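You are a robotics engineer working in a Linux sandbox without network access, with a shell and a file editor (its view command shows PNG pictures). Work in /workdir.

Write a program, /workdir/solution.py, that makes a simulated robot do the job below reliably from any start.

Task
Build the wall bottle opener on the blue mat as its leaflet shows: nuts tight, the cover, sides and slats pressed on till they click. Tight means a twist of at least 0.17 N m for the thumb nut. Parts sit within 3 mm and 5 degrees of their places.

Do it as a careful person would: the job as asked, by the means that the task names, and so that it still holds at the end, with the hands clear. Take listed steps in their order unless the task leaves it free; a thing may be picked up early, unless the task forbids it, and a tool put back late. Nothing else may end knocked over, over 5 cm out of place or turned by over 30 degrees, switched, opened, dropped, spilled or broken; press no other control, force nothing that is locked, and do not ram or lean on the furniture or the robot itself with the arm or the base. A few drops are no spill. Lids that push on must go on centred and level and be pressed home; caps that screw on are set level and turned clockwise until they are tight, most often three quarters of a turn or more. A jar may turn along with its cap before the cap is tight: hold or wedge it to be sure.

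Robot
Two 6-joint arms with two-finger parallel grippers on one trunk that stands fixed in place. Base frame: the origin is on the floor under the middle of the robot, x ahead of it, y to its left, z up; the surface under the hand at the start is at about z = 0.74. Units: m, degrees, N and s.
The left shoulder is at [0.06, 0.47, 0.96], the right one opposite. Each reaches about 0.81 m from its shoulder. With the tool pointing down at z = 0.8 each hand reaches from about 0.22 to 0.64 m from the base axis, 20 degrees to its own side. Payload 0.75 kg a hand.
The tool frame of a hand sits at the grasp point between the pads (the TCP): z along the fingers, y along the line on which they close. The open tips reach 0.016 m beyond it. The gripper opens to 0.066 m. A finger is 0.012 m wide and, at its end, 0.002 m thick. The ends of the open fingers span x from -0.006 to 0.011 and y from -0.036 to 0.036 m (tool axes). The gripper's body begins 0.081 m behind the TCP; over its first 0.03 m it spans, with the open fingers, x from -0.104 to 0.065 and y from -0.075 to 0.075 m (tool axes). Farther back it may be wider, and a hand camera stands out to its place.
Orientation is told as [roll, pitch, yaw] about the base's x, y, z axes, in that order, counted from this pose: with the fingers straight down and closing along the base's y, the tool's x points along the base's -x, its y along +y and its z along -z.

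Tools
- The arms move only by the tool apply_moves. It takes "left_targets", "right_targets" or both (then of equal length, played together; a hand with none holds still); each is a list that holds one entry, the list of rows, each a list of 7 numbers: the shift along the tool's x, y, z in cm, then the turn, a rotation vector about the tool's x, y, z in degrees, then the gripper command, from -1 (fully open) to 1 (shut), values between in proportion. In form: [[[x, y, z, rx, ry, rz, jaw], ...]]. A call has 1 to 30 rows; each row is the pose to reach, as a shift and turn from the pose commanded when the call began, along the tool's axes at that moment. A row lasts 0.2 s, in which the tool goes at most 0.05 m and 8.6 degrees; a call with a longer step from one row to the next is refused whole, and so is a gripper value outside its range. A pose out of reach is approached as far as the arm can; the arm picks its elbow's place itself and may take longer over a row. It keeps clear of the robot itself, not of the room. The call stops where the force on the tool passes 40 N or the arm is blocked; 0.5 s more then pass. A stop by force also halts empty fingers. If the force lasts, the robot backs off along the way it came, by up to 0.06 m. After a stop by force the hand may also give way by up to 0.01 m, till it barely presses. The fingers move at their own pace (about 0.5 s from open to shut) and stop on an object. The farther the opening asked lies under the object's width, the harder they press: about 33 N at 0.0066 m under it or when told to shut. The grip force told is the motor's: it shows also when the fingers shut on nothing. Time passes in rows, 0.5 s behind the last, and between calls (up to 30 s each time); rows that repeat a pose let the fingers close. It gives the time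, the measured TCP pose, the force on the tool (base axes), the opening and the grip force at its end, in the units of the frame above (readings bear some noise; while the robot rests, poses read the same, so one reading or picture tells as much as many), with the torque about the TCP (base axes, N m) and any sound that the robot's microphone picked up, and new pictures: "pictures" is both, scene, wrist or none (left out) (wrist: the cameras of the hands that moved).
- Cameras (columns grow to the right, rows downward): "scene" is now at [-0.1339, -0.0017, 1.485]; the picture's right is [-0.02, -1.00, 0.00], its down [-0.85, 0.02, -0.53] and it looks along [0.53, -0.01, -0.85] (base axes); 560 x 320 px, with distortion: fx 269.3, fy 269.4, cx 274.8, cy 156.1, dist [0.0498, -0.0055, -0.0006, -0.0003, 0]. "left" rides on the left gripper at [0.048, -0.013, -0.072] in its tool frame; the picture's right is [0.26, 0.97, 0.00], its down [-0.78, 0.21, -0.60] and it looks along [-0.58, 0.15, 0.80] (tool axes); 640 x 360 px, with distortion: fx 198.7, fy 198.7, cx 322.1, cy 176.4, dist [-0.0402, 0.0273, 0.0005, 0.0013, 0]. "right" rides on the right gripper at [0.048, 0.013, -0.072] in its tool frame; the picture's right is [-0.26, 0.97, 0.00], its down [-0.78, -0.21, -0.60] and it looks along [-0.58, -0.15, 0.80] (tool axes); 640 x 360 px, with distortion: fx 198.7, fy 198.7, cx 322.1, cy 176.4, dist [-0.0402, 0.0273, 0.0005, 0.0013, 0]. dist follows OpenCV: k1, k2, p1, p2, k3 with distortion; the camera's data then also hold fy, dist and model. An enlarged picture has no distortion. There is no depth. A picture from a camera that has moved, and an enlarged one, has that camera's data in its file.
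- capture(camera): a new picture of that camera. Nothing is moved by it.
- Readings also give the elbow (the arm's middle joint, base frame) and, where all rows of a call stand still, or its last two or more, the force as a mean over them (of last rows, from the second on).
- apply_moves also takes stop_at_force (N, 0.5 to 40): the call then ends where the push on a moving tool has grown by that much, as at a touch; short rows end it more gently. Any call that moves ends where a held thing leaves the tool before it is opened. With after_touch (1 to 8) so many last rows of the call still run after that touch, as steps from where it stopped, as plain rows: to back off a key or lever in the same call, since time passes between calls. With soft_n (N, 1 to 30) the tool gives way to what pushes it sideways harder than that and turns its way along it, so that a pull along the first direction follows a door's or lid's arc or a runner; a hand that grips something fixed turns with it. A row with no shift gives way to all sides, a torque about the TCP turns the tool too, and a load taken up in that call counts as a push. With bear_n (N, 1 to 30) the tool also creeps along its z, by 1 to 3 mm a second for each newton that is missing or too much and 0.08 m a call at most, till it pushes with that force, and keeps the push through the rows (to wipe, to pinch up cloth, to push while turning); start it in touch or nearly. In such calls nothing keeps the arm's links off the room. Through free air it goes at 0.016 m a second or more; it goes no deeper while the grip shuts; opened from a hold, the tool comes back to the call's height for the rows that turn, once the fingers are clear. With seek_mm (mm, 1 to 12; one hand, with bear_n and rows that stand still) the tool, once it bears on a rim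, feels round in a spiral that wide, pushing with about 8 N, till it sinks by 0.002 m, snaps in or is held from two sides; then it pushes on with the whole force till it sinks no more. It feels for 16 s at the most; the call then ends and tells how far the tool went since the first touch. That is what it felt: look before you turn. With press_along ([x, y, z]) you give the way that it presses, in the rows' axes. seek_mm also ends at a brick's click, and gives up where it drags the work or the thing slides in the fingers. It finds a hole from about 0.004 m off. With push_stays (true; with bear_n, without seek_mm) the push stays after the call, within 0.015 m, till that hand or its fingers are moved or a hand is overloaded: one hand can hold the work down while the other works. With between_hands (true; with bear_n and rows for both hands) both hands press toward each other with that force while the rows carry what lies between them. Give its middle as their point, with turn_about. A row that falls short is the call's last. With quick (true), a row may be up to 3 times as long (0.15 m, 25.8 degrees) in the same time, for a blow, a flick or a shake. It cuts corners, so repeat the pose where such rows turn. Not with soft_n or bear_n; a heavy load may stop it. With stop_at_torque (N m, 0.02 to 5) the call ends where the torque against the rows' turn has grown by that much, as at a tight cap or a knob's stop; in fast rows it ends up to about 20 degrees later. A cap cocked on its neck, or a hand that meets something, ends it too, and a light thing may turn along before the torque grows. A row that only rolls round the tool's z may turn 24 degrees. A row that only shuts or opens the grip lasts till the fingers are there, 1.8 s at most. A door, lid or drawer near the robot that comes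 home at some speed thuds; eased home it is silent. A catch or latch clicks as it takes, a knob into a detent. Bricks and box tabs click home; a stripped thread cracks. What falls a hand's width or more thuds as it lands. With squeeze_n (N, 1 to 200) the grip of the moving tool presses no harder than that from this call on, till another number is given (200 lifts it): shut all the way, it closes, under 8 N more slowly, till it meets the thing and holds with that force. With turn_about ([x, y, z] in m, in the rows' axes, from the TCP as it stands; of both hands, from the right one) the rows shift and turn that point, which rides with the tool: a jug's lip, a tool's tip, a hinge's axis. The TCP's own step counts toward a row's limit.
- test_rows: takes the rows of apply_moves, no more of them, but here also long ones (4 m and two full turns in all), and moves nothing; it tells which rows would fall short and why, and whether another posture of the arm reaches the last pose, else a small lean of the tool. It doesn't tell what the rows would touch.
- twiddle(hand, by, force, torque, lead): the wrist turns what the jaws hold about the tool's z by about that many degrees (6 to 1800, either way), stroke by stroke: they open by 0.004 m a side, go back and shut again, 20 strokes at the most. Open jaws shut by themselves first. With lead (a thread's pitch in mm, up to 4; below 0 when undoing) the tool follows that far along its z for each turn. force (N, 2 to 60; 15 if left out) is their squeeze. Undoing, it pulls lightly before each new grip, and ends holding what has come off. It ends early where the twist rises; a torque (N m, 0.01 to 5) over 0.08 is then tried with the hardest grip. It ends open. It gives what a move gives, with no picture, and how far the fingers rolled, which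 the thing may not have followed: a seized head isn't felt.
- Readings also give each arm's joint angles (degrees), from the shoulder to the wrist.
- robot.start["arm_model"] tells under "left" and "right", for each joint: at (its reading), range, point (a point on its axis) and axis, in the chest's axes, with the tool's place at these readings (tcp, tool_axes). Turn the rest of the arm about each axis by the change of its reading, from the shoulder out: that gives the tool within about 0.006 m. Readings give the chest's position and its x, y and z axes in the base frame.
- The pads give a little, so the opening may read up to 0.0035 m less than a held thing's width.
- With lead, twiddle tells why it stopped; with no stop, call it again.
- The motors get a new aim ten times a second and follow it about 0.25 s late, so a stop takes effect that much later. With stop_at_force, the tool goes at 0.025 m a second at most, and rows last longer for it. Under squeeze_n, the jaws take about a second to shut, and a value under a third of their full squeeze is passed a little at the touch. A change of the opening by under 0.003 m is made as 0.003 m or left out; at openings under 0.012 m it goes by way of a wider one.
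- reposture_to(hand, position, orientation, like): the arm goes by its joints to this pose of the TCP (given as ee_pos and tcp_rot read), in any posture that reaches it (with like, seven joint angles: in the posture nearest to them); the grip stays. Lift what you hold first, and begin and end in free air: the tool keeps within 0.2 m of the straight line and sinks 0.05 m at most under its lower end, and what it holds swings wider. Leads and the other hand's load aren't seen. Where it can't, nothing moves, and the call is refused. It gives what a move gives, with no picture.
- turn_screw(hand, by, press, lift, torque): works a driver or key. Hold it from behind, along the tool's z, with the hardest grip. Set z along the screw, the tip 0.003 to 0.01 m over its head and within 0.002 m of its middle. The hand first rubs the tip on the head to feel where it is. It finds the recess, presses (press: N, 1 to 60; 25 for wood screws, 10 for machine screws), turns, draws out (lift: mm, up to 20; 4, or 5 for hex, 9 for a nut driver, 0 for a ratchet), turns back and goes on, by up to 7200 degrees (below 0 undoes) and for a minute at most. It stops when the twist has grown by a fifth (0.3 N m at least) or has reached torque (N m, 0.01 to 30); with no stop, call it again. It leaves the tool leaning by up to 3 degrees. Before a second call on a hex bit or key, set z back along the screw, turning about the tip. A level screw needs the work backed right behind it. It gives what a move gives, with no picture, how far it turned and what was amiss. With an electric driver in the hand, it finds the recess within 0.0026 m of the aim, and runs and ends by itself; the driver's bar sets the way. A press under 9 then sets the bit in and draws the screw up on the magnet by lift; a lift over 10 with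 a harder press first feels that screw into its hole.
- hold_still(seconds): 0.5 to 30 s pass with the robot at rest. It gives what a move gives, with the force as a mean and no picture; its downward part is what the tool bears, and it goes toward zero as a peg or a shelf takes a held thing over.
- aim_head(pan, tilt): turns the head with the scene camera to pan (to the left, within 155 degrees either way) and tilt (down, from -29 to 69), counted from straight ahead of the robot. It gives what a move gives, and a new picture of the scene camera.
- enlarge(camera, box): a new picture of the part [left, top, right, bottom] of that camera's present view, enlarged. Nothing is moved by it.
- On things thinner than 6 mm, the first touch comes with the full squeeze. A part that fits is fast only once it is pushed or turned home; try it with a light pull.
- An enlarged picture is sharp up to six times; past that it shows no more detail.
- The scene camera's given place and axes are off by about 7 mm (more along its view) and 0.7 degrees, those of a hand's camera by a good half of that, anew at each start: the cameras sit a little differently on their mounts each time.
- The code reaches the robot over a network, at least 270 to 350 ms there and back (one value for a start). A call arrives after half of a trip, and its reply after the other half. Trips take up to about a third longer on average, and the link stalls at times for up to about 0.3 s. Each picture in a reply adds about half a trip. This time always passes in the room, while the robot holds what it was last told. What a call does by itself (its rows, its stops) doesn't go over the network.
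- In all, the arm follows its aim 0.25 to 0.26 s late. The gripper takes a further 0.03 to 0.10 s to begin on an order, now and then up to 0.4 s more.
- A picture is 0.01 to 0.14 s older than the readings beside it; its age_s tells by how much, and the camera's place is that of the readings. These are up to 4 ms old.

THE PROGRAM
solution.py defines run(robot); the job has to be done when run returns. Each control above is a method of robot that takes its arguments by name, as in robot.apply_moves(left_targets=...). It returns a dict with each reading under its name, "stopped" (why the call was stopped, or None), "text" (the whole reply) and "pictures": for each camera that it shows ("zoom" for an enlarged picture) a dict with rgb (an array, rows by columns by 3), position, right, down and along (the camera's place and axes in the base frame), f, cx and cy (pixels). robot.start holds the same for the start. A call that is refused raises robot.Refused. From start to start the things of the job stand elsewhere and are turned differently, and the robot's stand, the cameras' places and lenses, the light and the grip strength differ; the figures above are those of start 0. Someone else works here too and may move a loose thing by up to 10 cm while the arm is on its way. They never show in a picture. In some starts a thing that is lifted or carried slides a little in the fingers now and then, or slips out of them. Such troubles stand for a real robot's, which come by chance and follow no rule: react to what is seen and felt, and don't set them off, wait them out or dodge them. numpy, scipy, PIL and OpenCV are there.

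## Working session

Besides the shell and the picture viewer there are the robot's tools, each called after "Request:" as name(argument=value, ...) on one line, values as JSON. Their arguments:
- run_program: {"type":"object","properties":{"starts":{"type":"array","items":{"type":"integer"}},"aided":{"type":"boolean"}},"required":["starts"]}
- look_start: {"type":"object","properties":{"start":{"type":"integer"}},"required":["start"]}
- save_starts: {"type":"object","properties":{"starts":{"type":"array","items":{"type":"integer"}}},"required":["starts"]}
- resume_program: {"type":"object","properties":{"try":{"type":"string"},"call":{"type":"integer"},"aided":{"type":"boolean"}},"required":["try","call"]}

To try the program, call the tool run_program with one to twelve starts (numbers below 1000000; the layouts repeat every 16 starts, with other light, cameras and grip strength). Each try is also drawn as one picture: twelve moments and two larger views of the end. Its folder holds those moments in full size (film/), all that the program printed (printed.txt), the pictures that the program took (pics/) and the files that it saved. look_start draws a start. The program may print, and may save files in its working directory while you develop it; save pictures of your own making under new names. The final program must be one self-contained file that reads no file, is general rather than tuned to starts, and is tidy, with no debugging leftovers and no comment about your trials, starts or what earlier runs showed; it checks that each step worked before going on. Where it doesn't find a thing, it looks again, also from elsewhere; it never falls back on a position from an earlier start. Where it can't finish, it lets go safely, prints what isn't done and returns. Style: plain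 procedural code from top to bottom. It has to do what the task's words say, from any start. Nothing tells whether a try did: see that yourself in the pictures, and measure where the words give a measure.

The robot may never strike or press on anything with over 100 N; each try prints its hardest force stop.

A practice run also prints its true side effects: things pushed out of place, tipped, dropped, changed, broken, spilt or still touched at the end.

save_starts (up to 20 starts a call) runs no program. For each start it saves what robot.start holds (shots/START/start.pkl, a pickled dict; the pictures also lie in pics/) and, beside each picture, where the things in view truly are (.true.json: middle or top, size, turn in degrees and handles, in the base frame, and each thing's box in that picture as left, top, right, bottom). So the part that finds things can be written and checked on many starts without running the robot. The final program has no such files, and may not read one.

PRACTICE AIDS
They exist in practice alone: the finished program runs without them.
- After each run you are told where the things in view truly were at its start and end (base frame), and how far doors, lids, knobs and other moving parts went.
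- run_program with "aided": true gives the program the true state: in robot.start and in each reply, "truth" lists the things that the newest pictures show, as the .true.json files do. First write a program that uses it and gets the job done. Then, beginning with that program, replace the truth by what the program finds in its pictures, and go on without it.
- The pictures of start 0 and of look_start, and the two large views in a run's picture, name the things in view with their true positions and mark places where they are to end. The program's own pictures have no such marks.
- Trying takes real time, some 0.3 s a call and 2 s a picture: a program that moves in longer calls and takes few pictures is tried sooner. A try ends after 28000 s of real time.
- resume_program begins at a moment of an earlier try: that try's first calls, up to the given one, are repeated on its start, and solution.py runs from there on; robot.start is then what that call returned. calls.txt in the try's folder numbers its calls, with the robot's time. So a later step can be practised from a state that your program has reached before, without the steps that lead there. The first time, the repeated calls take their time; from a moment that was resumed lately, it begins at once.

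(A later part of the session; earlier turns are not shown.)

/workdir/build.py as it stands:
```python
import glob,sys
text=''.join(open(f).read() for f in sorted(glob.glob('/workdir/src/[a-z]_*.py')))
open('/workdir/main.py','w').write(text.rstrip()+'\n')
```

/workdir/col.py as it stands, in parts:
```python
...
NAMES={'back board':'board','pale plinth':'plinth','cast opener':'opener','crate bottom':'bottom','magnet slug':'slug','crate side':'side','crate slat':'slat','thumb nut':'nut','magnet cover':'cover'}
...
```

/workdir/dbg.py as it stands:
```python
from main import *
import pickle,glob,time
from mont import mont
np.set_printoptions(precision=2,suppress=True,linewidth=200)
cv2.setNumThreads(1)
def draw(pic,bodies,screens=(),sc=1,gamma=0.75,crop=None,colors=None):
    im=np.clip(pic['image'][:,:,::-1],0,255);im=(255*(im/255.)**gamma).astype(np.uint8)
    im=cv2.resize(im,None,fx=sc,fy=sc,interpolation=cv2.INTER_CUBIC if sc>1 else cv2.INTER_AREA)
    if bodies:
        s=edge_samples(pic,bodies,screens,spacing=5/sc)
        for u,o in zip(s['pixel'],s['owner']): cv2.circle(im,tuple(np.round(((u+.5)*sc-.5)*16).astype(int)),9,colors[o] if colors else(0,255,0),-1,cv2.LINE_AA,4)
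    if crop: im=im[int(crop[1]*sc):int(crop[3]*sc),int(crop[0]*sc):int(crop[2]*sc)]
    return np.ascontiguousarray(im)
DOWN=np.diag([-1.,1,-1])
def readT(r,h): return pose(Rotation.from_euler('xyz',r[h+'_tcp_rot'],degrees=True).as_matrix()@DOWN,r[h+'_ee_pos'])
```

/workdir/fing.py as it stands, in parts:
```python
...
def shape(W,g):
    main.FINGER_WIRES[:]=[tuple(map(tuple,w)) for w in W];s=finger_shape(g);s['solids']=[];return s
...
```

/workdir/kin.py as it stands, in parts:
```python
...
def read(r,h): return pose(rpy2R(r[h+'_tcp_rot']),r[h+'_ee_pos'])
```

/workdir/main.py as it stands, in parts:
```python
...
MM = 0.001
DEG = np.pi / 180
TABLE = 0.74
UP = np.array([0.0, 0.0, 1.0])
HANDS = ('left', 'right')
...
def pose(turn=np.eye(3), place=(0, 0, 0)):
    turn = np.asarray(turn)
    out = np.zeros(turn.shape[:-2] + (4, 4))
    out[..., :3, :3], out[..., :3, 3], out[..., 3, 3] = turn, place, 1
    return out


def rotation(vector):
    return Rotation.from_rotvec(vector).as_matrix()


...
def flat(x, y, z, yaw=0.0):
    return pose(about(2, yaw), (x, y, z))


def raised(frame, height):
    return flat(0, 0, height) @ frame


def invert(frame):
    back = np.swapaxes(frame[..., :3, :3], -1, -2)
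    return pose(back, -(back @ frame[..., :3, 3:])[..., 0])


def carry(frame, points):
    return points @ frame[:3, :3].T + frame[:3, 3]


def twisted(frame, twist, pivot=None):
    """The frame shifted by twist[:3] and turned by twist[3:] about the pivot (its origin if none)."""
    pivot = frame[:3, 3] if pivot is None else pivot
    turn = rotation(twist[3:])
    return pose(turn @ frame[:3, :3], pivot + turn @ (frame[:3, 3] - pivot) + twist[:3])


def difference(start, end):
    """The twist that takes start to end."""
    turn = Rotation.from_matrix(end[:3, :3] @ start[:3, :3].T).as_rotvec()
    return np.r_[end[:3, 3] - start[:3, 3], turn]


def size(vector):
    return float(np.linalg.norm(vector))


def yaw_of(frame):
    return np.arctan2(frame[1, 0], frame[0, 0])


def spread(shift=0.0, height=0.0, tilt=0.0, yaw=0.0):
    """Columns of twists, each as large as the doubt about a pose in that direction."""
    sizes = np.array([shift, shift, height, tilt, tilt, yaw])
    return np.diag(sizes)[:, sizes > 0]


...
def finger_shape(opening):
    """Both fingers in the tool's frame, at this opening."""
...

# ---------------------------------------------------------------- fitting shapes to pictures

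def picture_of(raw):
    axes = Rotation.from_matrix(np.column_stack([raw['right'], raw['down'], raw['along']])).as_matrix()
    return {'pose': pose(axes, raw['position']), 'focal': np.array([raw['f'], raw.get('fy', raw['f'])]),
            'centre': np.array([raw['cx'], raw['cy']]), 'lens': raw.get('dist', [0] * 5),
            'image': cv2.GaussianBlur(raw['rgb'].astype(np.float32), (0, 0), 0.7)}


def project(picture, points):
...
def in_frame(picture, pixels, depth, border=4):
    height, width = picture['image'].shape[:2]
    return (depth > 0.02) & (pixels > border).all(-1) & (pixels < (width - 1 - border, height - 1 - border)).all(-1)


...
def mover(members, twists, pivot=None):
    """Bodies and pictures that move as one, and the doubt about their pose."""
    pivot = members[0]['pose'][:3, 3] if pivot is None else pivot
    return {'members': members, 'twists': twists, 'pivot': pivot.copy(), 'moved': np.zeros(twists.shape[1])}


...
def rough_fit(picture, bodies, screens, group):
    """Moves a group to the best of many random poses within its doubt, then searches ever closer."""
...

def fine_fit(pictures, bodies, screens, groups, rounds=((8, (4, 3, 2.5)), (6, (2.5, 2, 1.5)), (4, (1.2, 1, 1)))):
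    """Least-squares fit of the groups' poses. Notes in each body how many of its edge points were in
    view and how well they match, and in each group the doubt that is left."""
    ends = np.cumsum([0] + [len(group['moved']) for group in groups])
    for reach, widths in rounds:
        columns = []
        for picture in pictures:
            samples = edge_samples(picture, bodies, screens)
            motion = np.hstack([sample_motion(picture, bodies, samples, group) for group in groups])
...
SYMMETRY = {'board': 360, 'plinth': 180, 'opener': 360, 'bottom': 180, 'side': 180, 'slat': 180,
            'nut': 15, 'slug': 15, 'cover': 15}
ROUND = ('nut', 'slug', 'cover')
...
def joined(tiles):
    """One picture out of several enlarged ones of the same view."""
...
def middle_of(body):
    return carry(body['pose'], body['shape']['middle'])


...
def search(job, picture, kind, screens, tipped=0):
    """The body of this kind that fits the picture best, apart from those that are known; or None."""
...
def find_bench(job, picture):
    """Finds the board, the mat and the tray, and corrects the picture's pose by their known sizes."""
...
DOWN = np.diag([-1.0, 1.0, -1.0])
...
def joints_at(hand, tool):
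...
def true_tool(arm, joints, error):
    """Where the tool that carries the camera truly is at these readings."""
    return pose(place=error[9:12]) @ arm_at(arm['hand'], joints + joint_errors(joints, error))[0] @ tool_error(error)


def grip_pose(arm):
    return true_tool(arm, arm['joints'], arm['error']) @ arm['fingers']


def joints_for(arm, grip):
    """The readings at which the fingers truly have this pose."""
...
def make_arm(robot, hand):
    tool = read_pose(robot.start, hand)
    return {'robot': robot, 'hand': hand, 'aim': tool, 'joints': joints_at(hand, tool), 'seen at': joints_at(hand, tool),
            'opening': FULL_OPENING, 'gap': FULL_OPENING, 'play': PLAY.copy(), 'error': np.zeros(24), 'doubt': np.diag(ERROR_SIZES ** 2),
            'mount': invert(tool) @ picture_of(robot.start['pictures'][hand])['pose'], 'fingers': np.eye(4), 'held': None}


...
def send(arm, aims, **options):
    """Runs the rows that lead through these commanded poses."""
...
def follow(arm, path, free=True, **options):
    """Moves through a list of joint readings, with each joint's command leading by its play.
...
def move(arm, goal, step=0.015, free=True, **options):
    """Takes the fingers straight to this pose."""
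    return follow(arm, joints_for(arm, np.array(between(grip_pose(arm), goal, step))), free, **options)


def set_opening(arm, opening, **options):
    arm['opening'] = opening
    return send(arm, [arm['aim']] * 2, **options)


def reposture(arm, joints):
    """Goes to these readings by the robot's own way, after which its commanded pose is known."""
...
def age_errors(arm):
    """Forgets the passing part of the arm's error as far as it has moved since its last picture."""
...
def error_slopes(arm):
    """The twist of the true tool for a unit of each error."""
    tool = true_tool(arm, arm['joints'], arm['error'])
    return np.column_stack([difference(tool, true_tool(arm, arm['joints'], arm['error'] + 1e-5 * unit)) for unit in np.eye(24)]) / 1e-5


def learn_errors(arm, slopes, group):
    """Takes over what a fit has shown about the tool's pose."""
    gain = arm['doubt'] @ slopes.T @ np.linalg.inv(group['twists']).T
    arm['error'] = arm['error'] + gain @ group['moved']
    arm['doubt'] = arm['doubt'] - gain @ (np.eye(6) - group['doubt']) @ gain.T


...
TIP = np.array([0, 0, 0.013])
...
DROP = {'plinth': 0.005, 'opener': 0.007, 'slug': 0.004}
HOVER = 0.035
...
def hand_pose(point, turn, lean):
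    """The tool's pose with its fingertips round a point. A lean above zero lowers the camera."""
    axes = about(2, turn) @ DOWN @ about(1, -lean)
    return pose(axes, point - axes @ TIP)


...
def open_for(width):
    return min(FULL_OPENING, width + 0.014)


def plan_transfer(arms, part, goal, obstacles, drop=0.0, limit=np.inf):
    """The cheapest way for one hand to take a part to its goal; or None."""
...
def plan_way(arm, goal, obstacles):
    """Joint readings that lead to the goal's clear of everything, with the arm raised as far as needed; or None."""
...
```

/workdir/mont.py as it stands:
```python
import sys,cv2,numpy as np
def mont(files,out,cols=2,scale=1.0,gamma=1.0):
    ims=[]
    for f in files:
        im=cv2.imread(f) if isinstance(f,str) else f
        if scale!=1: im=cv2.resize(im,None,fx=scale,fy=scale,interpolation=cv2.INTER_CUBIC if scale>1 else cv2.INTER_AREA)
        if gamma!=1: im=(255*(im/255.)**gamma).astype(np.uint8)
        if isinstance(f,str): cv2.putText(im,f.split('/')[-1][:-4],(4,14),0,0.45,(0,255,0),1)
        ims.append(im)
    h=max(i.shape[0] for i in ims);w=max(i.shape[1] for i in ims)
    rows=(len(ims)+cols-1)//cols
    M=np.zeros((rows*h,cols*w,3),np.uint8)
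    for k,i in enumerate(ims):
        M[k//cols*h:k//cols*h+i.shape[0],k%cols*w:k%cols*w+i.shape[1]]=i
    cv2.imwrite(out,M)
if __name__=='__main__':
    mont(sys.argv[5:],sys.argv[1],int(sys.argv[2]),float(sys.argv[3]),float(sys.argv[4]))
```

```bash
cd /workdir; cat > src/f_look.py <<'E'
# ---------------------------------------------------------------- looking

def things(job, *but):
    """Everything that stands on the table and whose place is known."""
    bodies = [job['bench'], job['surroundings'], job['board'], *[part for part in job['parts'] if part['state'] in ('loose', 'set')]]
    return [body for body in bodies if not any(body is other for other in but)]


def assembly(job):
    return [job['board'], *[part for part in job['parts'] if part['state'] == 'set']]


def enlarged(robot, camera, box):
    return picture_of(robot.enlarge(camera=camera, box=[int(round(side)) for side in box])['pictures']['zoom'])


def overview(job, area):
    """A sharp picture of the scene camera that shows these points."""
    robot = job['robot']
    wide = picture_of(robot.capture(camera='scene')['pictures']['scene'])
    limit = np.array(wide['image'].shape[1::-1])
    pixels = np.clip(project(wide, area)[0], 0, limit)
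    tile = limit // 4
    low, high = np.minimum(pixels.min(0), limit - tile), np.maximum(pixels.max(0) - tile, 0)
    counts = np.ceil(np.maximum(high - low, 0) / (tile - 4)).astype(int) + 1
    starts = itertools.product(*[np.linspace(a, b, count).round() for a, b, count in zip(low, high, counts)])
    picture = joined([enlarged(robot, 'scene', (*start, *(start + tile))) for start in starts])
    picture['pose'] = job['scene fix'] @ picture['pose']
    return picture


def hand_pictures(arm, points=None):
    """A picture of the hand's camera, and an enlarged one round the points, at their likely true poses."""
    robot, hand = arm['robot'], arm['hand']
    pictures = [picture_of(robot.capture(camera=hand)['pictures'][hand])]
    age_errors(arm)

    def correct(picture):
        arm['joints'] = joints_at(hand, picture['pose'] @ invert(arm['mount']))
        picture['pose'] = true_tool(arm, arm['joints'], arm['error']) @ arm['mount']
    correct(pictures[0])
    if points is not None:
        limit = np.array(pictures[0]['image'].shape[1::-1])
        pixels = project(pictures[0], points)[0]
        span = limit * np.clip(((np.ptp(pixels, axis=0) + 24) / limit).max(), 0.25, 0.55)
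        start = np.clip((pixels.min(0) + pixels.max(0) - span) / 2, 0, limit - span)
        pictures.append(enlarged(robot, hand, (*start, *(start + span))))
        correct(pictures[1])
    return pictures


def fingers_of(arm):
    return {'kind': 'fingers', 'shape': finger_shape(arm['gap'] + 0.002 * (arm['held'] is not None)), 'pose': grip_pose(arm)}


def measure_fingers(arm):
    """Finds where the fingers truly are before the hand's camera."""
    twists = spread(0.005, 0.005, 0.004, 0.004)
    for opening in (0.034, 0.014):
        set_opening(arm, opening)
        pictures = hand_pictures(arm, carry(grip_pose(arm), np.array([(-0.01, -0.03, 0.02), (0.015, 0.03, -0.025)])))
        for picture in pictures:
            picture['pose'] = arm['mount']
        fingers = dict(fingers_of(arm), pose=arm['fingers'])
        group = mover([fingers], twists, arm['mount'][:3, 3])
        rough_fit(pictures[0], [fingers], [], group)
        fine_fit(pictures[:1], [fingers], [], [group])
        fine_fit(pictures, [fingers], [], [group])
        arm['fingers'], twists = fingers['pose'], twists @ np.linalg.cholesky(group['doubt']) * 2


def grip_doubt(arm, scale):
    """How a part can sit askew between the fingers: mostly along their faces."""
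    axes = grip_pose(arm)[:3, :3]
    sizes = np.array([scale, 0.3 * MM, scale, 0.7 * DEG, scale / MM * 1.5 * DEG, 0.7 * DEG])
    return np.kron(np.eye(2), axes) * sizes


def look(job, arm, target=None, close=True):
    """Takes pictures with the hand's camera and fits the arm, the held part and the things in view to them.

    The target may be further off than the rest. Returns the wide picture, or None if too little fits.
    """
    held = arm['held']
    points = None
    if close and held is not None:
        points = carry(grip_pose(arm) @ held['grip'], held['shape']['corners'])
        points = np.vstack([points, points - UP * 0.025])
    elif close and target is not None:
        points = carry(target['pose'], target['shape']['corners'])
    pictures = hand_pictures(arm, points)
    wide, fingers = pictures[0], fingers_of(arm)
    carried = [] if held is None else [held]
    for body in carried:
        body['pose'] = fingers['pose'] @ body['grip']
    still = [body for body in things(job, job['surroundings'])
             if body['shape']['radius'] > 0.1 or in_frame(wide, *project(wide, middle_of(body)), -40)]
    screens = [fingers, job['surroundings']]
    before = [body['pose'] for body in still]
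    slopes = error_slopes(arm)
    camera = mover([*pictures, fingers, *carried], np.linalg.cholesky(slopes @ arm['doubt'] @ slopes.T), fingers['pose'][:3, 3] - grip_pose(arm)[:3, :3] @ arm['fingers'][:3, :3].T @ arm['fingers'][:3, 3])
    rough_fit(wide, still, screens + carried, camera)
    groups = [camera, mover(assembly(job), spread(0.0015, 0.0002, 0.05 * DEG, 0.5 * DEG))]
    for body in still:
        if body.get('state') == 'loose':
            groups.append(mover([body], spread(0.003 if body is target else 0.0015, 0.0004, 0, (1.5 if body is target else 0.7) * DEG)))
            if body is target:
                rough_fit(wide, [body], screens + [other for other in still if other is not body], groups[-1])
    for body in carried:
        groups.append(mover([body], grip_doubt(arm, 0.002), fingers['pose'][:3, 3]))
        rough_fit(wide, [body], screens, groups[-1])
    fine_fit(pictures[:1], still + carried, screens, groups)
    match, seen = fine_fit(pictures, still + carried, screens, groups, FINER)
    job['debug'] = (pictures, still + carried, screens, match, seen, groups)
    if match < 0.3 or seen < 60:
        for body, frame in zip(still, before):
            body['pose'] = frame
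        return None
    learn_errors(arm, slopes, camera)
    for body in carried:
        body['grip'] = invert(fingers['pose']) @ body['pose']
    return wide


E
python3 - <<'E'
s=open('/workdir/src/b_vision.py').read()
s=s.replace("""def fine_fit(pictures, bodies, screens, groups, rounds=((8, (4, 3, 2.5)), (6, (2.5, 2, 1.5)), (4, (1.2, 1, 1)))):""","""def fine_fit(pictures, bodies, screens, groups, rounds=ROUNDS):""")
s=s.replace("""fitting shapes to pictures

""","""fitting shapes to pictures

# Rounds of a fit: how far edges are looked for, and how far off they may lie in each step (pixels).
ROUNDS = ((8, (4, 3, 2.5)), (6, (2.5, 2, 1.5)), (4, (1.2, 1, 1)))
FINER = ROUNDS[1:]


""")
open('/workdir/src/b_vision.py','w').write(s)
s=open('/workdir/src/f_look.py').read()
s=s.replace("fingers['pose'][:3, 3] - grip_pose(arm)[:3, :3] @ arm['fingers'][:3, :3].T @ arm['fingers'][:3, 3])","\n                   true_tool(arm, arm['joints'], arm['error'])[:3, 3])").replace("slopes.T), \n","slopes.T),\n")
open('/workdir/src/f_look.py','w').write(s)
E
python3 build.py
cat > exp.py <<'E'
"""development harness: logs, truth comparison, overlays"""
import sys; sys.path.insert(0,'/workdir')
import main
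from main import *
from dbg import draw
from col import truth_bodies,NAMES
import pickle,time,json
cv2.setNumThreads(1)
np.set_printoptions(precision=1,suppress=True,linewidth=200)
ST={'truth':None,'n':0,'calls':0}
def tbodies(tr):
    out=[]
    for t in tr:
        if t['name'] in NAMES:
            k=NAMES[t['name']];out.append({'kind':k,'c':np.array(t['centre']),'yaw':t['yaw'],'tilt':t['tilt']})
    return out
class Wrap:
    def __init__(s,r): s.r=r;s.start=r.start;s.Refused=r.Refused;s.log=open('replies.txt','w')
    def __getattr__(s,n):
        f=getattr(s.r,n)
        def g(**k):
            r=f(**k);ST['calls']+=1;ST['last']=r
            if r.get('truth'):ST['truth']=r['truth']
            s.log.write('#%d %s %s\n%s\n'%(ST['calls'],n,{a:b for a,b in k.items() if 'targets' not in a},r['text'].split('truth')[0][:1500]));s.log.flush()
            return r
        return g
def rel(job,body):
    """estimated and true middle of a body in the board's frame"""
    T=tbodies(ST['truth'] or []);b=[t for t in T if t['kind']=='board'];c=[t for t in T if t['kind']==body['kind']]
    if not b or not c:return None
    Bt=flat(*b[0]['c'][:2],TABLE+.002,b[0]['yaw']*DEG);Be=job['board']['pose']
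    e=carry(invert(Be),middle_of(body));t=min(c,key=lambda t:size(carry(invert(Bt),t['c'])-e));tt=carry(invert(Bt),t['c'])
    per=SYMMETRY[body['kind']];dy=0 if body['kind'] in ROUND else ((yaw_of(body['pose'])-yaw_of(Be))/DEG-(t['yaw']-b[0]['yaw'])+per/2)%per-per/2
    return 'true %s err %s yaw %.1f tilt %.1f/%.1f'%(tt*1e3,(e-tt)*1e3,dy,np.degrees(np.arccos(min(1,body['pose'][2,2]))),t['tilt'])
def shot(job,tag,body=None):
    pics,bodies,screens,match,seen,groups=job['debug'];ST['n']+=1
    im=np.hstack([cv2.resize(draw(p,bodies,screens),(640,360)) for p in pics]);cv2.imwrite('L%03d_%s.jpg'%(ST['n'],tag),im)
    print('L%d'%ST['n'],tag,'#%d'%ST['calls'],'m%.2f/%d'%(match,seen),'cam',(groups[0]['twists']@groups[0]['moved'])*np.r_[[1e3]*3,[57.3]*3],'' if body is None else 'b%.2f/%d %s'%(body.get('match',0),body.get('seen',0),rel(job,body)))
def save(job,name='job.pkl'):
    j={k:v for k,v in job.items() if k not in('robot','debug')};j['arms']=[dict(a,robot=None) for a in job['arms']];pickle.dump(j,open(name,'wb'))
def load(robot,name):
    j=pickle.load(open(name,'rb'));j['robot']=robot
    for a in j['arms']:a['robot']=robot
    return j
E
cat > src/g_skills.py <<'E'
# ---------------------------------------------------------------- handling things

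HOMES = {'left': pose(DOWN, (0.25, 0.42, 1.05)), 'right': pose(DOWN, (0.25, -0.42, 1.05))}
KINDS = ('side', 'side', 'bottom', 'plinth', 'opener', 'slat', 'slat', 'cover', 'nut', 'nut', 'slug')


def travel(job, arm, goal):
    """Takes the fingers to a pose in free air, after the other arm has made room."""
    for other in job['arms']:
        if other is not arm:
            go_home(job, other)
    return travel_to(job, arm, joints_for(arm, goal))


def travel_to(job, arm, joints):
    path = plan_way(arm, joints, things(job))
    return path is not None and not follow(arm, path)['stopped']


def go_home(job, arm):
    home = joints_at(arm['hand'], HOMES[arm['hand']])
    return np.abs(arm['joints'] - home).max() < 4 * DEG or travel_to(job, arm, home)


def get_ready(robot):
    job = {'robot': robot, 'arms': [make_arm(robot, hand) for hand in HANDS], 'scene fix': np.eye(4), 'parts': []}
    for arm in job['arms']:
        reposture(arm, joints_at(arm['hand'], HOMES[arm['hand']]))
    robot.aim_head(pan=3, tilt=50)
    picture = overview(job, np.array([(x, y, TABLE) for x in (0.23, 0.74) for y in (-0.34, 0.44)]))
    given = picture['pose']
    find_bench(job, picture)
    job['scene fix'] = picture['pose'] @ invert(given)
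    for kind in KINDS:
        part = search(job, picture, kind, things(job))
        if part is not None:
            job['parts'].append(dict(part, state='loose'))
    return job


def settle(arm, goal, within=0.0006, tries=4):
    for _ in range(tries):
        move(arm, goal)
        if size(difference(grip_pose(arm), goal)[:3]) < within:
            break


E
python3 build.py
cat > solution.py <<'E'
import sys; sys.path.insert(0,'/workdir')
from exp import *
def run(robot):
    robot=Wrap(robot);t0=time.time()
    job=get_ready(robot);print(len(job['parts']),time.time()-t0)
    M=job['bench']['pose']
    for arm in job['arms']:
        sg=1 if arm['hand']=='left' else -1
        for k,(x,y,z,turn,lean) in enumerate([(-.14,.1,.17,0,0),(-.12,.08,.10,-50,25),(-.1,.05,.09,-100,30)]):
            g=hand_pose(carry(M,np.array([x,y*sg,z])),-turn*sg*DEG*-1 ,lean*DEG)
            ok=travel(job,arm,g)
            if k==0:measure_fingers(arm);print(arm['hand'],difference(np.eye(4),arm['fingers'])*np.r_[[1e3]*3,[57.3]*3])
            look(job,arm);shot(job,'cal%d'%ok)
    save(job);print(ST['calls'],time.time()-t0)
E
```

```text
(no output)
```

Request:
run_program(starts=[0], aided=true)

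```text
start 0: the program ran to its end; ended at 57 s after 34 calls; force stops 0; side effects: none; picture: runs/009_start0/film.png
truly, at the start (base frame, m): back board middle [0.535, 0.04, 0.766], turned -90.0 degrees; pale plinth middle [0.32, 0.185, 0.757], turned -90.0 degrees; cast opener middle [0.394, 0.184, 0.762], turned -89.0 degrees; crate bottom middle [0.413, 0.04, 0.771], turned -90.0 degrees; magnet slug middle [0.259, 0.128, 0.75], turned -24.0 degrees; thumb nut middle [0.631, 0.213, 0.75], turned -102.0 degrees; crate side middle [0.313, 0.04, 0.777], turned -90.0 degrees; crate slat middle [0.358, -0.044, 0.757], turned -86.0 degrees; thumb nut middle [0.525, 0.255, 0.75], turned -102.0 degrees; crate side middle [0.363, 0.04, 0.777], turned -90.0 degrees; crate slat middle [0.36, -0.14, 0.757], turned -90.0 degrees; magnet cover middle [0.601, -0.193, 0.753], turned 38.0 degrees; end panel middle [0.505, 0.305, 0.874], turned 0.0 degrees; end panel middle [0.505, 0.368, 0.874], turned 0.0 degrees; long divider middle [0.335, 0.408, 0.786], turned -90.0 degrees; short divider middle [0.505, 0.433, 0.781], turned 0.0 degrees
truly, at the end (base frame, m): back board middle [0.535, 0.04, 0.766], turned -90.0 degrees; pale plinth middle [0.32, 0.185, 0.757], turned -90.0 degrees; cast opener middle [0.394, 0.184, 0.762], turned -89.0 degrees; crate bottom middle [0.413, 0.04, 0.771], turned -90.0 degrees; magnet slug middle [0.259, 0.128, 0.75], turned -24.0 degrees; thumb nut middle [0.631, 0.213, 0.75], turned -102.0 degrees; crate side middle [0.313, 0.04, 0.777], turned -90.0 degrees; crate slat middle [0.358, -0.044, 0.757], turned -86.0 degrees; thumb nut middle [0.525, 0.255, 0.75], turned -102.0 degrees; crate side middle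 [0.363, 0.04, 0.777], turned -90.0 degrees; crate slat middle [0.36, -0.14, 0.757], turned -90.0 degrees; magnet cover middle [0.601, -0.193, 0.753], turned 38.0 degrees; long divider middle [0.335, 0.408, 0.786], turned -90.0 degrees; end panel middle [0.505, 0.305, 0.874], turned 0.0 degrees; end panel middle [0.505, 0.368, 0.874], turned 0.0 degrees; leaflet middle [0.779, 0.09, 0.873], turned -96.0 degrees
10 22.79816961288452
left [ 1.5  0.2 -0.3  0.1  0.  -0.2]
L1 cal1 #16 m0.84/687 cam [-12.5  -6.4   0.7  -1.2   0.8  -2.7] 
L2 cal1 #18 m0.81/889 cam [ 0.3  1.2 -0.6  0.  -0.6  0.3] 
L3 cal1 #20 m0.78/535 cam [-0.3 -0.8  0.1 -0.2  0.2 -0.1] 
right [ 6.6  3.4 -3.8 -0.1 -0.  -0.1]
L4 cal1 #30 m0.83/727 cam [-11.5  -2.8  -0.2   3.3   0.2  -6.1] 
L5 cal1 #32 m0.82/854 cam [-3.7  8.1  3.8  0.  -0.7  0.1] 
L6 cal1 #34 m0.79/554 cam [ 0.9  1.4 -1.1 -0.3  0.1 -0.2] 
34 97.49638366699219
```

```bash
cd /workdir/runs/009_start0; python3 -c "
import sys;sys.path.insert(0,'/workdir')
from mont import mont;import glob
mont(sorted(glob.glob('L*.jpg')),'/workdir/v/a.png',2)"; grep -A14 '^#16 ' replies.txt | cut -c1-300
```

```text
#16 capture {'camera': 'left'}
taken
#17 apply_moves {}
clock: 27.9
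left_ee_pos: [0.4115, 0.1229, 0.851]
left_tcp_rot: [0.3, -24.3, -47.8]
left_wrist_force: [6.9, -8.0, -3.6]
left_moment: [0.03, 0.17, 0.15]
left_finger_gap: 0.014
left_finger_force: 0.1
left_joint angles: [44.2, 22.9, 0.0, 104.0, 2.4, 28.9, -5.4]
left_elbow: [0.1831, 0.35, 1.2133]
right_ee_pos: [0.2493, -0.42, 1.0547]
right_tcp_rot: [0.1, -0.8, 0.1]
right_wrist_force: [2.3, 1.1, 1.3]
```

View /workdir/v/a.png

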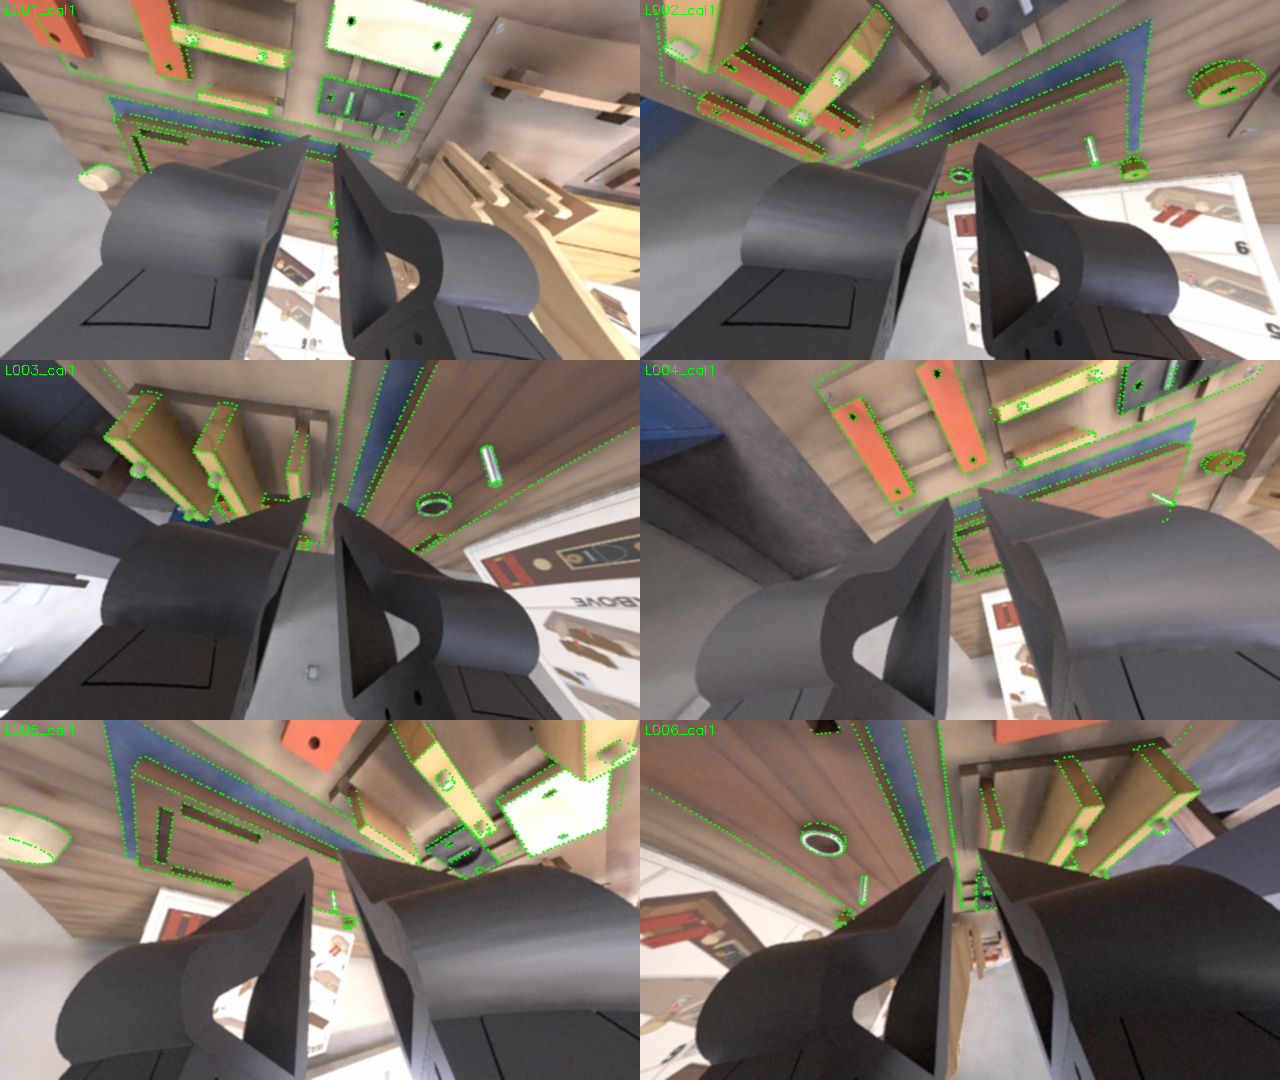

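```bash
cd /workdir; cat >> src/g_skills.py <<'E'
def squared(grip, kind):
    """The part's pose in the tool's frame once the fingers have squared it and drawn it to their middle."""
    axes = grip[:3, :3]
    faces = np.cross(axes[:, 2], np.cross((0, 1, 0), axes[:, 2])) if kind in ROUND else axes[:, np.abs(axes[1]).argmax()]
    turn = rotation(np.cross(faces * np.sign(faces[1]), (0, 1, 0)))
    grip = pose(turn, TIP - turn @ TIP) @ grip
    return pose(place=(0, -grip[1, 3], 0)) @ grip


E
python3 build.py
cat >> exp.py <<'E'
PL={'plinth':[(-90,0,20,0)],'opener':[(-90,0,30,0)],'nut':[(-135,0,35,0),(-45,0,35,0)],'slug':[(16,0,20,0)],'cover':[(16,0,20,0)],'bottom':[(147.15,0,12,90)],'side':[(108,43,12,0),(108,-43,12,0)],'slat':[(137,0,64.5,0),(79,0,64.5,0)]}
ENTRY={'plinth':29,'opener':19,'nut':14,'slug':8,'cover':8,'bottom':8,'side':8,'slat':8.5}
def st(job,arm,goal,tag):
    d=difference(goal,grip_pose(arm));r=ST['last'];h=arm['hand']
    print('  ',tag,'#%d'%ST['calls'],'off',d*np.r_[[1e3]*3,[57.3]*3],'F',r.get(h+'_wrist_force'),'gap %.1f'%(arm['gap']*1e3),[ (k,v) for k,v in r.items() if k not in('text','pictures','truth','clock') and not k.startswith(('left_','right_','chest','head')) and v])
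def xpick(job,kind,n=0):
    u,v,z,y=PL[kind][n];place=flat(u*MM,v*MM,z*MM,y*DEG);B=job['board']
    plans=[(plan_transfer(job['arms'],p,B['pose']@place,things(job,p),DROP.get(kind,0)),p) for p in job['parts'] if p['kind']==kind and p['state']=='loose']
    plan,part=min([x for x in plans if x[0]],key=lambda x:x[0]['cost']);arm=plan['arm'];place=invert(B['pose'])@plan['goal']
    print(kind,arm['hand'],'lean %.0f'%(-np.arcsin(plan['grasp'][2,0])/DEG),'at',carry(plan['grasp'],TIP)*1e3)
    arm['opening']=open_for(plan['width'])
    assert travel(job,arm,raised(part['pose']@plan['grasp'],HOVER));look(job,arm,part);shot(job,kind,part)
    g=part['pose']@plan['grasp'];settle(arm,g,.001,3);st(job,arm,g,'at part')
    set_opening(arm,0);st(job,arm,g,'shut')
    part.update(state='held',grip=squared(invert(grip_pose(arm))@part['pose'],kind),place=place);arm['held']=part
    move(arm,raised(g,HOVER));g0=part['grip'];look(job,arm);shot(job,'lift',part);print('   grip change',difference(g0,part['grip'])*np.r_[[1e3]*3,[57.3]*3])
    return arm,part
def aim(job,part,h): return raised(job['board']['pose']@part['place'],h*MM)@invert(part['grip'])
def xhover(job,arm,part):
    e=ENTRY[part['kind']]
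    assert travel(job,arm,aim(job,part,max(35,e+12)));g0=part['grip'];look(job,arm);shot(job,'hover',part)
    settle(arm,aim(job,part,e+4),.001,2);st(job,arm,aim(job,part,e+4),'low');look(job,arm);shot(job,'low',part);print('   grip change',difference(g0,part['grip'])*np.r_[[1e3]*3,[57.3]*3])
    for i in range(2):move(arm,aim(job,part,e+2));st(job,arm,aim(job,part,e+2),'over')
def xrelease(job,arm,part):
    set_opening(arm,min(.066,arm['gap']+.009));arm['held']=None;part.update(state='set',pose=job['board']['pose']@part['place'])
    move(arm,raised(grip_pose(arm),HOVER));look(job,arm,part);shot(job,'done',part)
E
cat > solution.py <<'E'
import sys; sys.path.insert(0,'/workdir')
from exp import *
def run(robot):
    robot=Wrap(robot);job=load(robot,'/workdir/runs/009_start0/job.pkl');print([p['kind'] for p in job['parts']])
    for kind in('plinth','opener'):
        arm,part=xpick(job,kind);xhover(job,arm,part)
        for h in(ENTRY[kind]-6,DROP[kind]/MM):move(arm,aim(job,part,h),step=.004,free=False);st(job,arm,aim(job,part,h),'down')
        xrelease(job,arm,part)
    arm,part=xpick(job,'nut');xhover(job,arm,part);save(job);print(ST['calls'])
E
tail -3 runs/009_start0/calls.txt | cut -c1-200
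```

```text
32 52.3 s capture
33 56.5 s apply_moves
34 56.8 s capture
```

Request:
resume_program(try="009_start0", call=34, aided=true)

```text
start 0: the program ran to its end; ended at 161 s after 74 calls; force stops 0; side effects: op nut1 is still touched; picture: runs/010_start0/film.png
truly, at the start (base frame, m): back board middle [0.535, 0.04, 0.766], turned -90.0 degrees; pale plinth middle [0.32, 0.185, 0.757], turned -90.0 degrees; cast opener middle [0.394, 0.184, 0.762], turned -89.0 degrees; crate bottom middle [0.413, 0.04, 0.771], turned -90.0 degrees; magnet slug middle [0.259, 0.128, 0.75], turned -24.0 degrees; thumb nut middle [0.631, 0.213, 0.75], turned -102.0 degrees; crate side middle [0.313, 0.04, 0.777], turned -90.0 degrees; crate slat middle [0.358, -0.044, 0.757], turned -86.0 degrees; thumb nut middle [0.525, 0.255, 0.75], turned -102.0 degrees; crate side middle [0.363, 0.04, 0.777], turned -90.0 degrees; crate slat middle [0.36, -0.14, 0.757], turned -90.0 degrees; magnet cover middle [0.601, -0.193, 0.753], turned 38.0 degrees; end panel middle [0.505, 0.305, 0.874], turned 0.0 degrees; end panel middle [0.505, 0.368, 0.874], turned 0.0 degrees; long divider middle [0.335, 0.408, 0.786], turned -90.0 degrees; short divider middle [0.505, 0.433, 0.781], turned 0.0 degrees
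truly, at the end (base frame, m): back board middle [0.535, 0.04, 0.766], turned -90.0 degrees; pale plinth middle [0.535, 0.131, 0.767], turned 90.0 degrees; cast opener middle [0.534, 0.131, 0.782], turned -90.0 degrees; crate bottom middle [0.413, 0.04, 0.771], turned -90.0 degrees; magnet slug middle [0.259, 0.128, 0.75], turned -24.0 degrees; thumb nut middle [0.631, 0.213, 0.75], turned -102.0 degrees; crate side middle [0.313, 0.04, 0.777], turned -90.0 degrees; crate slat middle [0.358, -0.044, 0.757], turned -86.0 degrees; thumb nut middle [0.536, 0.175, 0.804], turned -134.0 degrees; crate side middle [0.363, 0.04, 0.777], turned -90.0 degrees; crate slat middle [0.36, -0.14, 0.757], turned -90.0 degrees; magnet cover middle [0.601, -0.193, 0.753], turned 38.0 degrees; end panel middle [0.505, 0.305, 0.874], turned 0.0 degrees; end panel middle [0.505, 0.368, 0.874], turned 0.0 degrees; leaflet middle [0.779, 0.09, 0.873], turned -96.0 degrees; short divider middle [0.505, 0.433, 0.781], turned 0.0 degrees
 [-93.  -4.  66.] err [1.1 0.2 0. ] yaw -0.2 tilt 0.6/1.0
   low #44 off [-1.9  0.8 -4.3  0.3  0.2  0. ] F [16.9, -10.7, -6.7] gap 41.3 [("left joints allow a turn about the tool's z of", [110.0, -230.0])]
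L9 low #46 m0.78/1046 cam [-0.   0.1  0.  -0.   0.  -0. ] b0.80/371 true [-92.  -2.  59.] err [ 0.7  0.3 -0. ] yaw -0.0 tilt 0.2/0.0
   grip change [-0.1  0.1  0.3  0.  -0.3 -0. ]
   over #47 off [ 1.2 -1.2  1.3 -0.2 -0.2 -0.1] F [-15.4, 8.2, 0.8] gap 41.3 [("left joints allow a turn about the tool's z of", [110.0, -230.0])]
   over #48 off [ 0.4 -0.7  1.2 -0.   0.  -0.2] F [7.6, -5.8, -3.2] gap 41.3 [("left joints allow a turn about the tool's z of", [110.0, -230.0])]
   down #49 off [-0.1 -0.5  1.3 -0.1  0.   0. ] F [0.5, -0.9, 2.0] gap 41.6 [("left joints allow a turn about the tool's z of", [110.0, -230.0])]
   down #50 off [-0.1 -0.6  0.3 -0.   0.1  0. ] F [2.2, -1.8, 3.0] gap 41.3 [("left joints allow a turn about the tool's z of", [110.0, -230.0])]
L10 done #54 m0.79/1320 cam [ 0.3 -0.2 -0.   0.   0.1 -0. ] b0.84/291 true [-91.  -1.  40.] err [1.  1.  0.5] yaw 0.0 tilt 0.2/0.0
nut left lean 40 at [ 0.  0. 12.]
L11 nut #58 m0.79/392 cam [-0.8  0.3 -0.3  0.2 -0.1  0.1] b0.76/255 true [-215.  -10.    8.] err [-0.  -0.6  0.4] yaw 0.0 tilt 0.0/0.0
   at part #61 off [ 0.9  0.4 -0.6 -0.3 -0.   0. ] F [0.0, 0.1, -3.4] gap 37.4 [("left joints allow a turn about the tool's z of", [290.0, -50.0])]
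   shut #62 off [ 1.2  0.3  0.4 -0.3  0.  -0.1] F [-4.7, 4.0, -0.9] gap 22.7 [("left joints allow a turn about the tool's z of", [290.0, -50.0])]
L12 lift #65 m0.82/382 cam [-0.2 -0.1  0.1 -0.  -0.  -0.1] b0.82/239 true [-213.  -10.   46.] err [-0.1 -0.5  0.1] yaw 0.0 tilt 0.8/1.0
   grip change [ 0.1  0.1 -1.4 -0.   0.1 -0.1]
L13 hover #68 m0.77/802 cam [ 0.8 -0.4  0.2  0.2  0.4  0.1] b0.84/239 true [-137.    2.   81.] err [0.6 1.5 0.6] yaw 0.0 tilt 0.2/0.0
   low #70 off [ 0.4  3.4 -1.1  0.6  0.1  0.3] F [0.1, 0.8, -2.0] gap 22.7 [("left joints allow a turn about the tool's z of", [270.0, -80.0])]
L14 low #72 m0.76/889 cam [-0.2 -0.4 -0.2  0.  -0.2 -0. ] b0.80/239 true [-138.    0.   62.] err [0.6 0.1 0.6] yaw 0.0 tilt 0.5/1.0
   grip change [-0.1 -0.   0.   0.1 -0.1 -0.1]
   over #73 off [-0.6 -0.7 -1.2 -0.   0.2 -0.1] F [-7.9, 8.0, 1.6] gap 22.7 [("left joints allow a turn about the tool's z of", [270.0, -80.0])]
   over #74 off [ 0.8 -1.   0.3  0.1 -0.2 -0.2] F [7.1, -5.6, -6.0] gap 22.7 [("left joints allow a turn about the tool's z of", [270.0, -80.0])]
74
```

```bash
cd /workdir/runs/010_start0; sed 's/\[("left joints allow.*//' printed.txt | head -24; python3 -c "
import sys;sys.path.insert(0,'/workdir')
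from mont import mont;import glob
f=sorted(glob.glob('L*.jpg'));mont([f[i] for i in(3,8,13)],'/workdir/v/a.png',1)"; sed -i "s/not k.startswith(('left_','right_','chest','head'))/not k.startswith(('left_','right_','chest','head','left joints','right joints'))/" ../../exp.py
```

```text
['side', 'side', 'bottom', 'plinth', 'opener', 'slat', 'slat', 'cover', 'nut', 'nut']
plinth left lean 15 at [-0.  0.  4.]
L1 plinth #5 m0.76/748 cam [-0.8 -2.   0.2  0.1 -0.1 -0. ] b0.96/307 true [-145. -215.   15.] err [ 0.8 -1.1  0. ] yaw 0.1 tilt 0.0/0.0
   at part #8 off [ 0.8 -1.5  1.2 -0.6 -0.  -0.1] F [4.7, -7.4, -6.2] gap 65.8 
   shut #9 off [ 0.4 -1.5  1.4 -0.7 -0.1 -0.1] F [4.3, -6.2, 0.2] gap 50.8 
L2 lift #12 m0.84/636 cam [-0.1 -0.   0.  -0.  -0.  -0. ] b0.93/298 true [-146. -214.   49.] err [ 0.8 -1.4  0.3] yaw 0.2 tilt 0.4/1.0
   grip change [ 0.8  0.1 -0.8  0.1  0.2 -0.1]
L3 hover #17 m0.85/858 cam [-2.4  1.4 -0.4 -0.1 -0.3 -0. ] b0.93/296 true [-93.  -6.  59.] err [ 0.2  0.2 -0.1] yaw -0.3 tilt 0.9/1.0
   low #19 off [-0.3  1.4 -4.   0.3  0.2  0.1] F [15.7, -9.9, -4.5] gap 50.8 
L4 low #21 m0.86/813 cam [-0.5 -0.  -0.1  0.  -0.2 -0. ] b0.93/296 true [-93.  -1.  55.] err [ 0.8  0.  -1.1] yaw 0.1 tilt 0.5/1.0
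   grip change [ 0.1 -0.1 -0.  -0.1  0.   0. ]
   over #22 off [-1.5  1.4 -1.   0.4  0.2  0. ] F [-13.1, 7.9, -0.1] gap 50.8 
   over #23 off [ 0.3 -0.3  0.3  0.1  0.   0.1] F [-13.1, 9.6, 2.5] gap 50.8 
   down #24 off [ 0.  -0.3 -0.1  0.1  0.1  0.3] F [1.4, -1.0, 3.3] gap 50.8 
   down #25 off [-0.6 -0.3  0.5  0.   0.2  0.3] F [1.0, -0.9, 3.1] gap 50.8 
L5 done #29 m0.78/1010 cam [ 0.7  0.2  0.4  0.   0.3 -0. ] b0.88/277 true [-91.   0.  25.] err [ 1.  0. -0.] yaw 0.0 tilt 0.1/0.0
opener left lean 15 at [-0. -0.  2.]
L6 opener #32 m0.80/1263 cam [-0.7 -1.2  0.3  0.   0.   0.1] b0.80/328 true [-144. -141.   20.] err [0.7 0.1 0.4] yaw -0.2 tilt 0.0/0.0
   at part #35 off [1.2 1.  1.5 0.2 0.1 0.5] F [1.2, -0.1, -5.9] gap 56.0 
   shut #36 off [ 2.9 -0.2  2.8 -0.1 -0.5  0.6] F [6.3, -3.6, -0.7] gap 41.3 
L7 lift #39 m0.79/1212 cam [ 0.1  0.1  0.1 -0.  -0.  -0. ] b0.79/371 true [-142. -139.   55.] err [ 0.3 -0.1  0.7] yaw 0.3 tilt 0.6/1.0
   grip change [-1.8 -0.  -0.   0.1  0.1  0.4]
L8 hover #42 m0.77/992 cam [-0.6 -0.3 -0.2 -0.  -0.  -0. ] b0.79/370 true [-93.  -4.  66.] err [1.1 0.2 0. ] yaw -0.2 tilt 0.6/1.0
   low #44 off [-1.9  0.8 -4.3  0.3  0.2  0. ] F [16.9, -10.7, -6.7] gap 41.3 
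```

View /workdir/v/a.png

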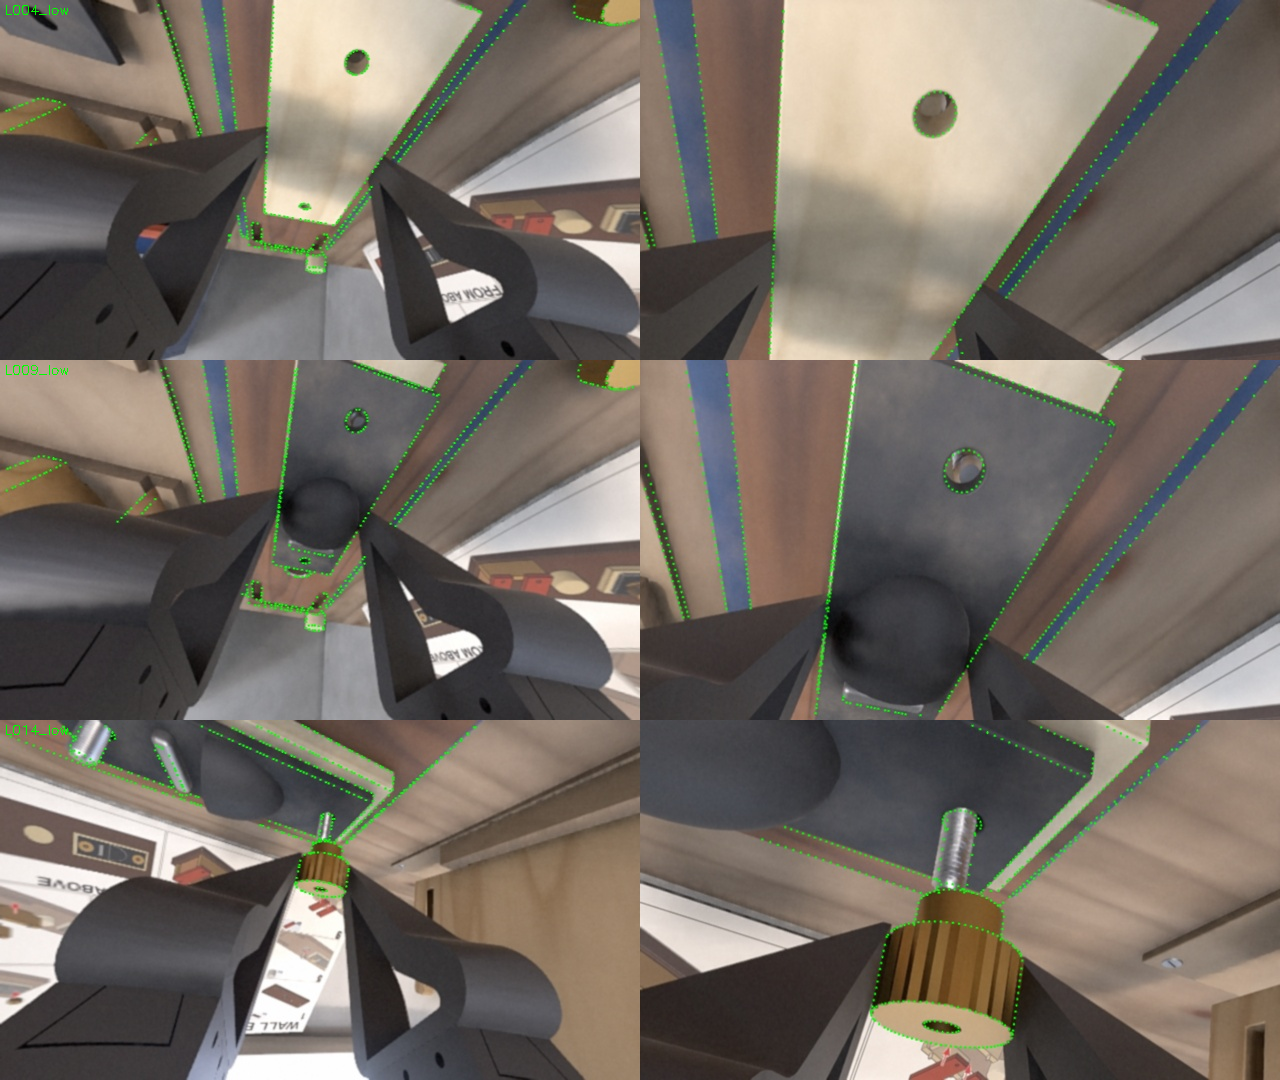

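```bash
cd /workdir; cat >> exp.py <<'E'
MOVES=[]
_send=main.send
def lsend(arm,aims,**k):
    q0=arm['joints'].copy();a0=joints_at(arm['hand'],arm['aim']);r=_send(arm,aims,**k);h=arm['hand']
    MOVES.append(dict(hand=h,q0=q0,a0=a0,aims=joints_at(h,np.array(aims)),q=arm['joints'].copy(),clock=r['clock'],F=r[h+'_wrist_force'],opt=k,tag=ST.get('tag'),held=arm['held'] and arm['held']['kind']))
    pickle.dump(MOVES,open('moves.pkl','wb'));return r
main.send=lsend
E
cat > solution.py <<'E'
import sys; sys.path.insert(0,'/workdir')
from exp import *
def run(robot):
    robot=Wrap(robot);arms=[make_arm(robot,h) for h in HANDS]
    for arm in arms:reposture(arm,joints_at(arm['hand'],HOMES[arm['hand']]))
    rng=np.random.default_rng(int(abs(robot.start['left_ee_pos'][0])*1e4))
    arm=arms[1]
    for p,turn,lean in(((.56,-.07,.87),90,40),((.36,-.12,.87),0,20),((.55,-.03,.87),45,45)):
        g=hand_pose(np.array(p),turn*DEG,lean*DEG);reposture(arm,joints_for(arm,g))
        for k in range(7):
            ST['tag']='big';g1=twisted(g,np.r_[rng.uniform(-.015,.015,2),.03,0,0,0]);move(arm,g1)
            ST['tag']='down';g1=raised(g1,-.02);move(arm,g1,step=(.015,.004)[k%2])
            for j in range(3):
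                ST['tag']='fix';move(arm,g1);MOVES[-1]['goal']=joints_for(arm,g1)
            ST['tag']='wait';main.send(arm,[arm['aim']]*3)
E
```

```text
(no output)
```

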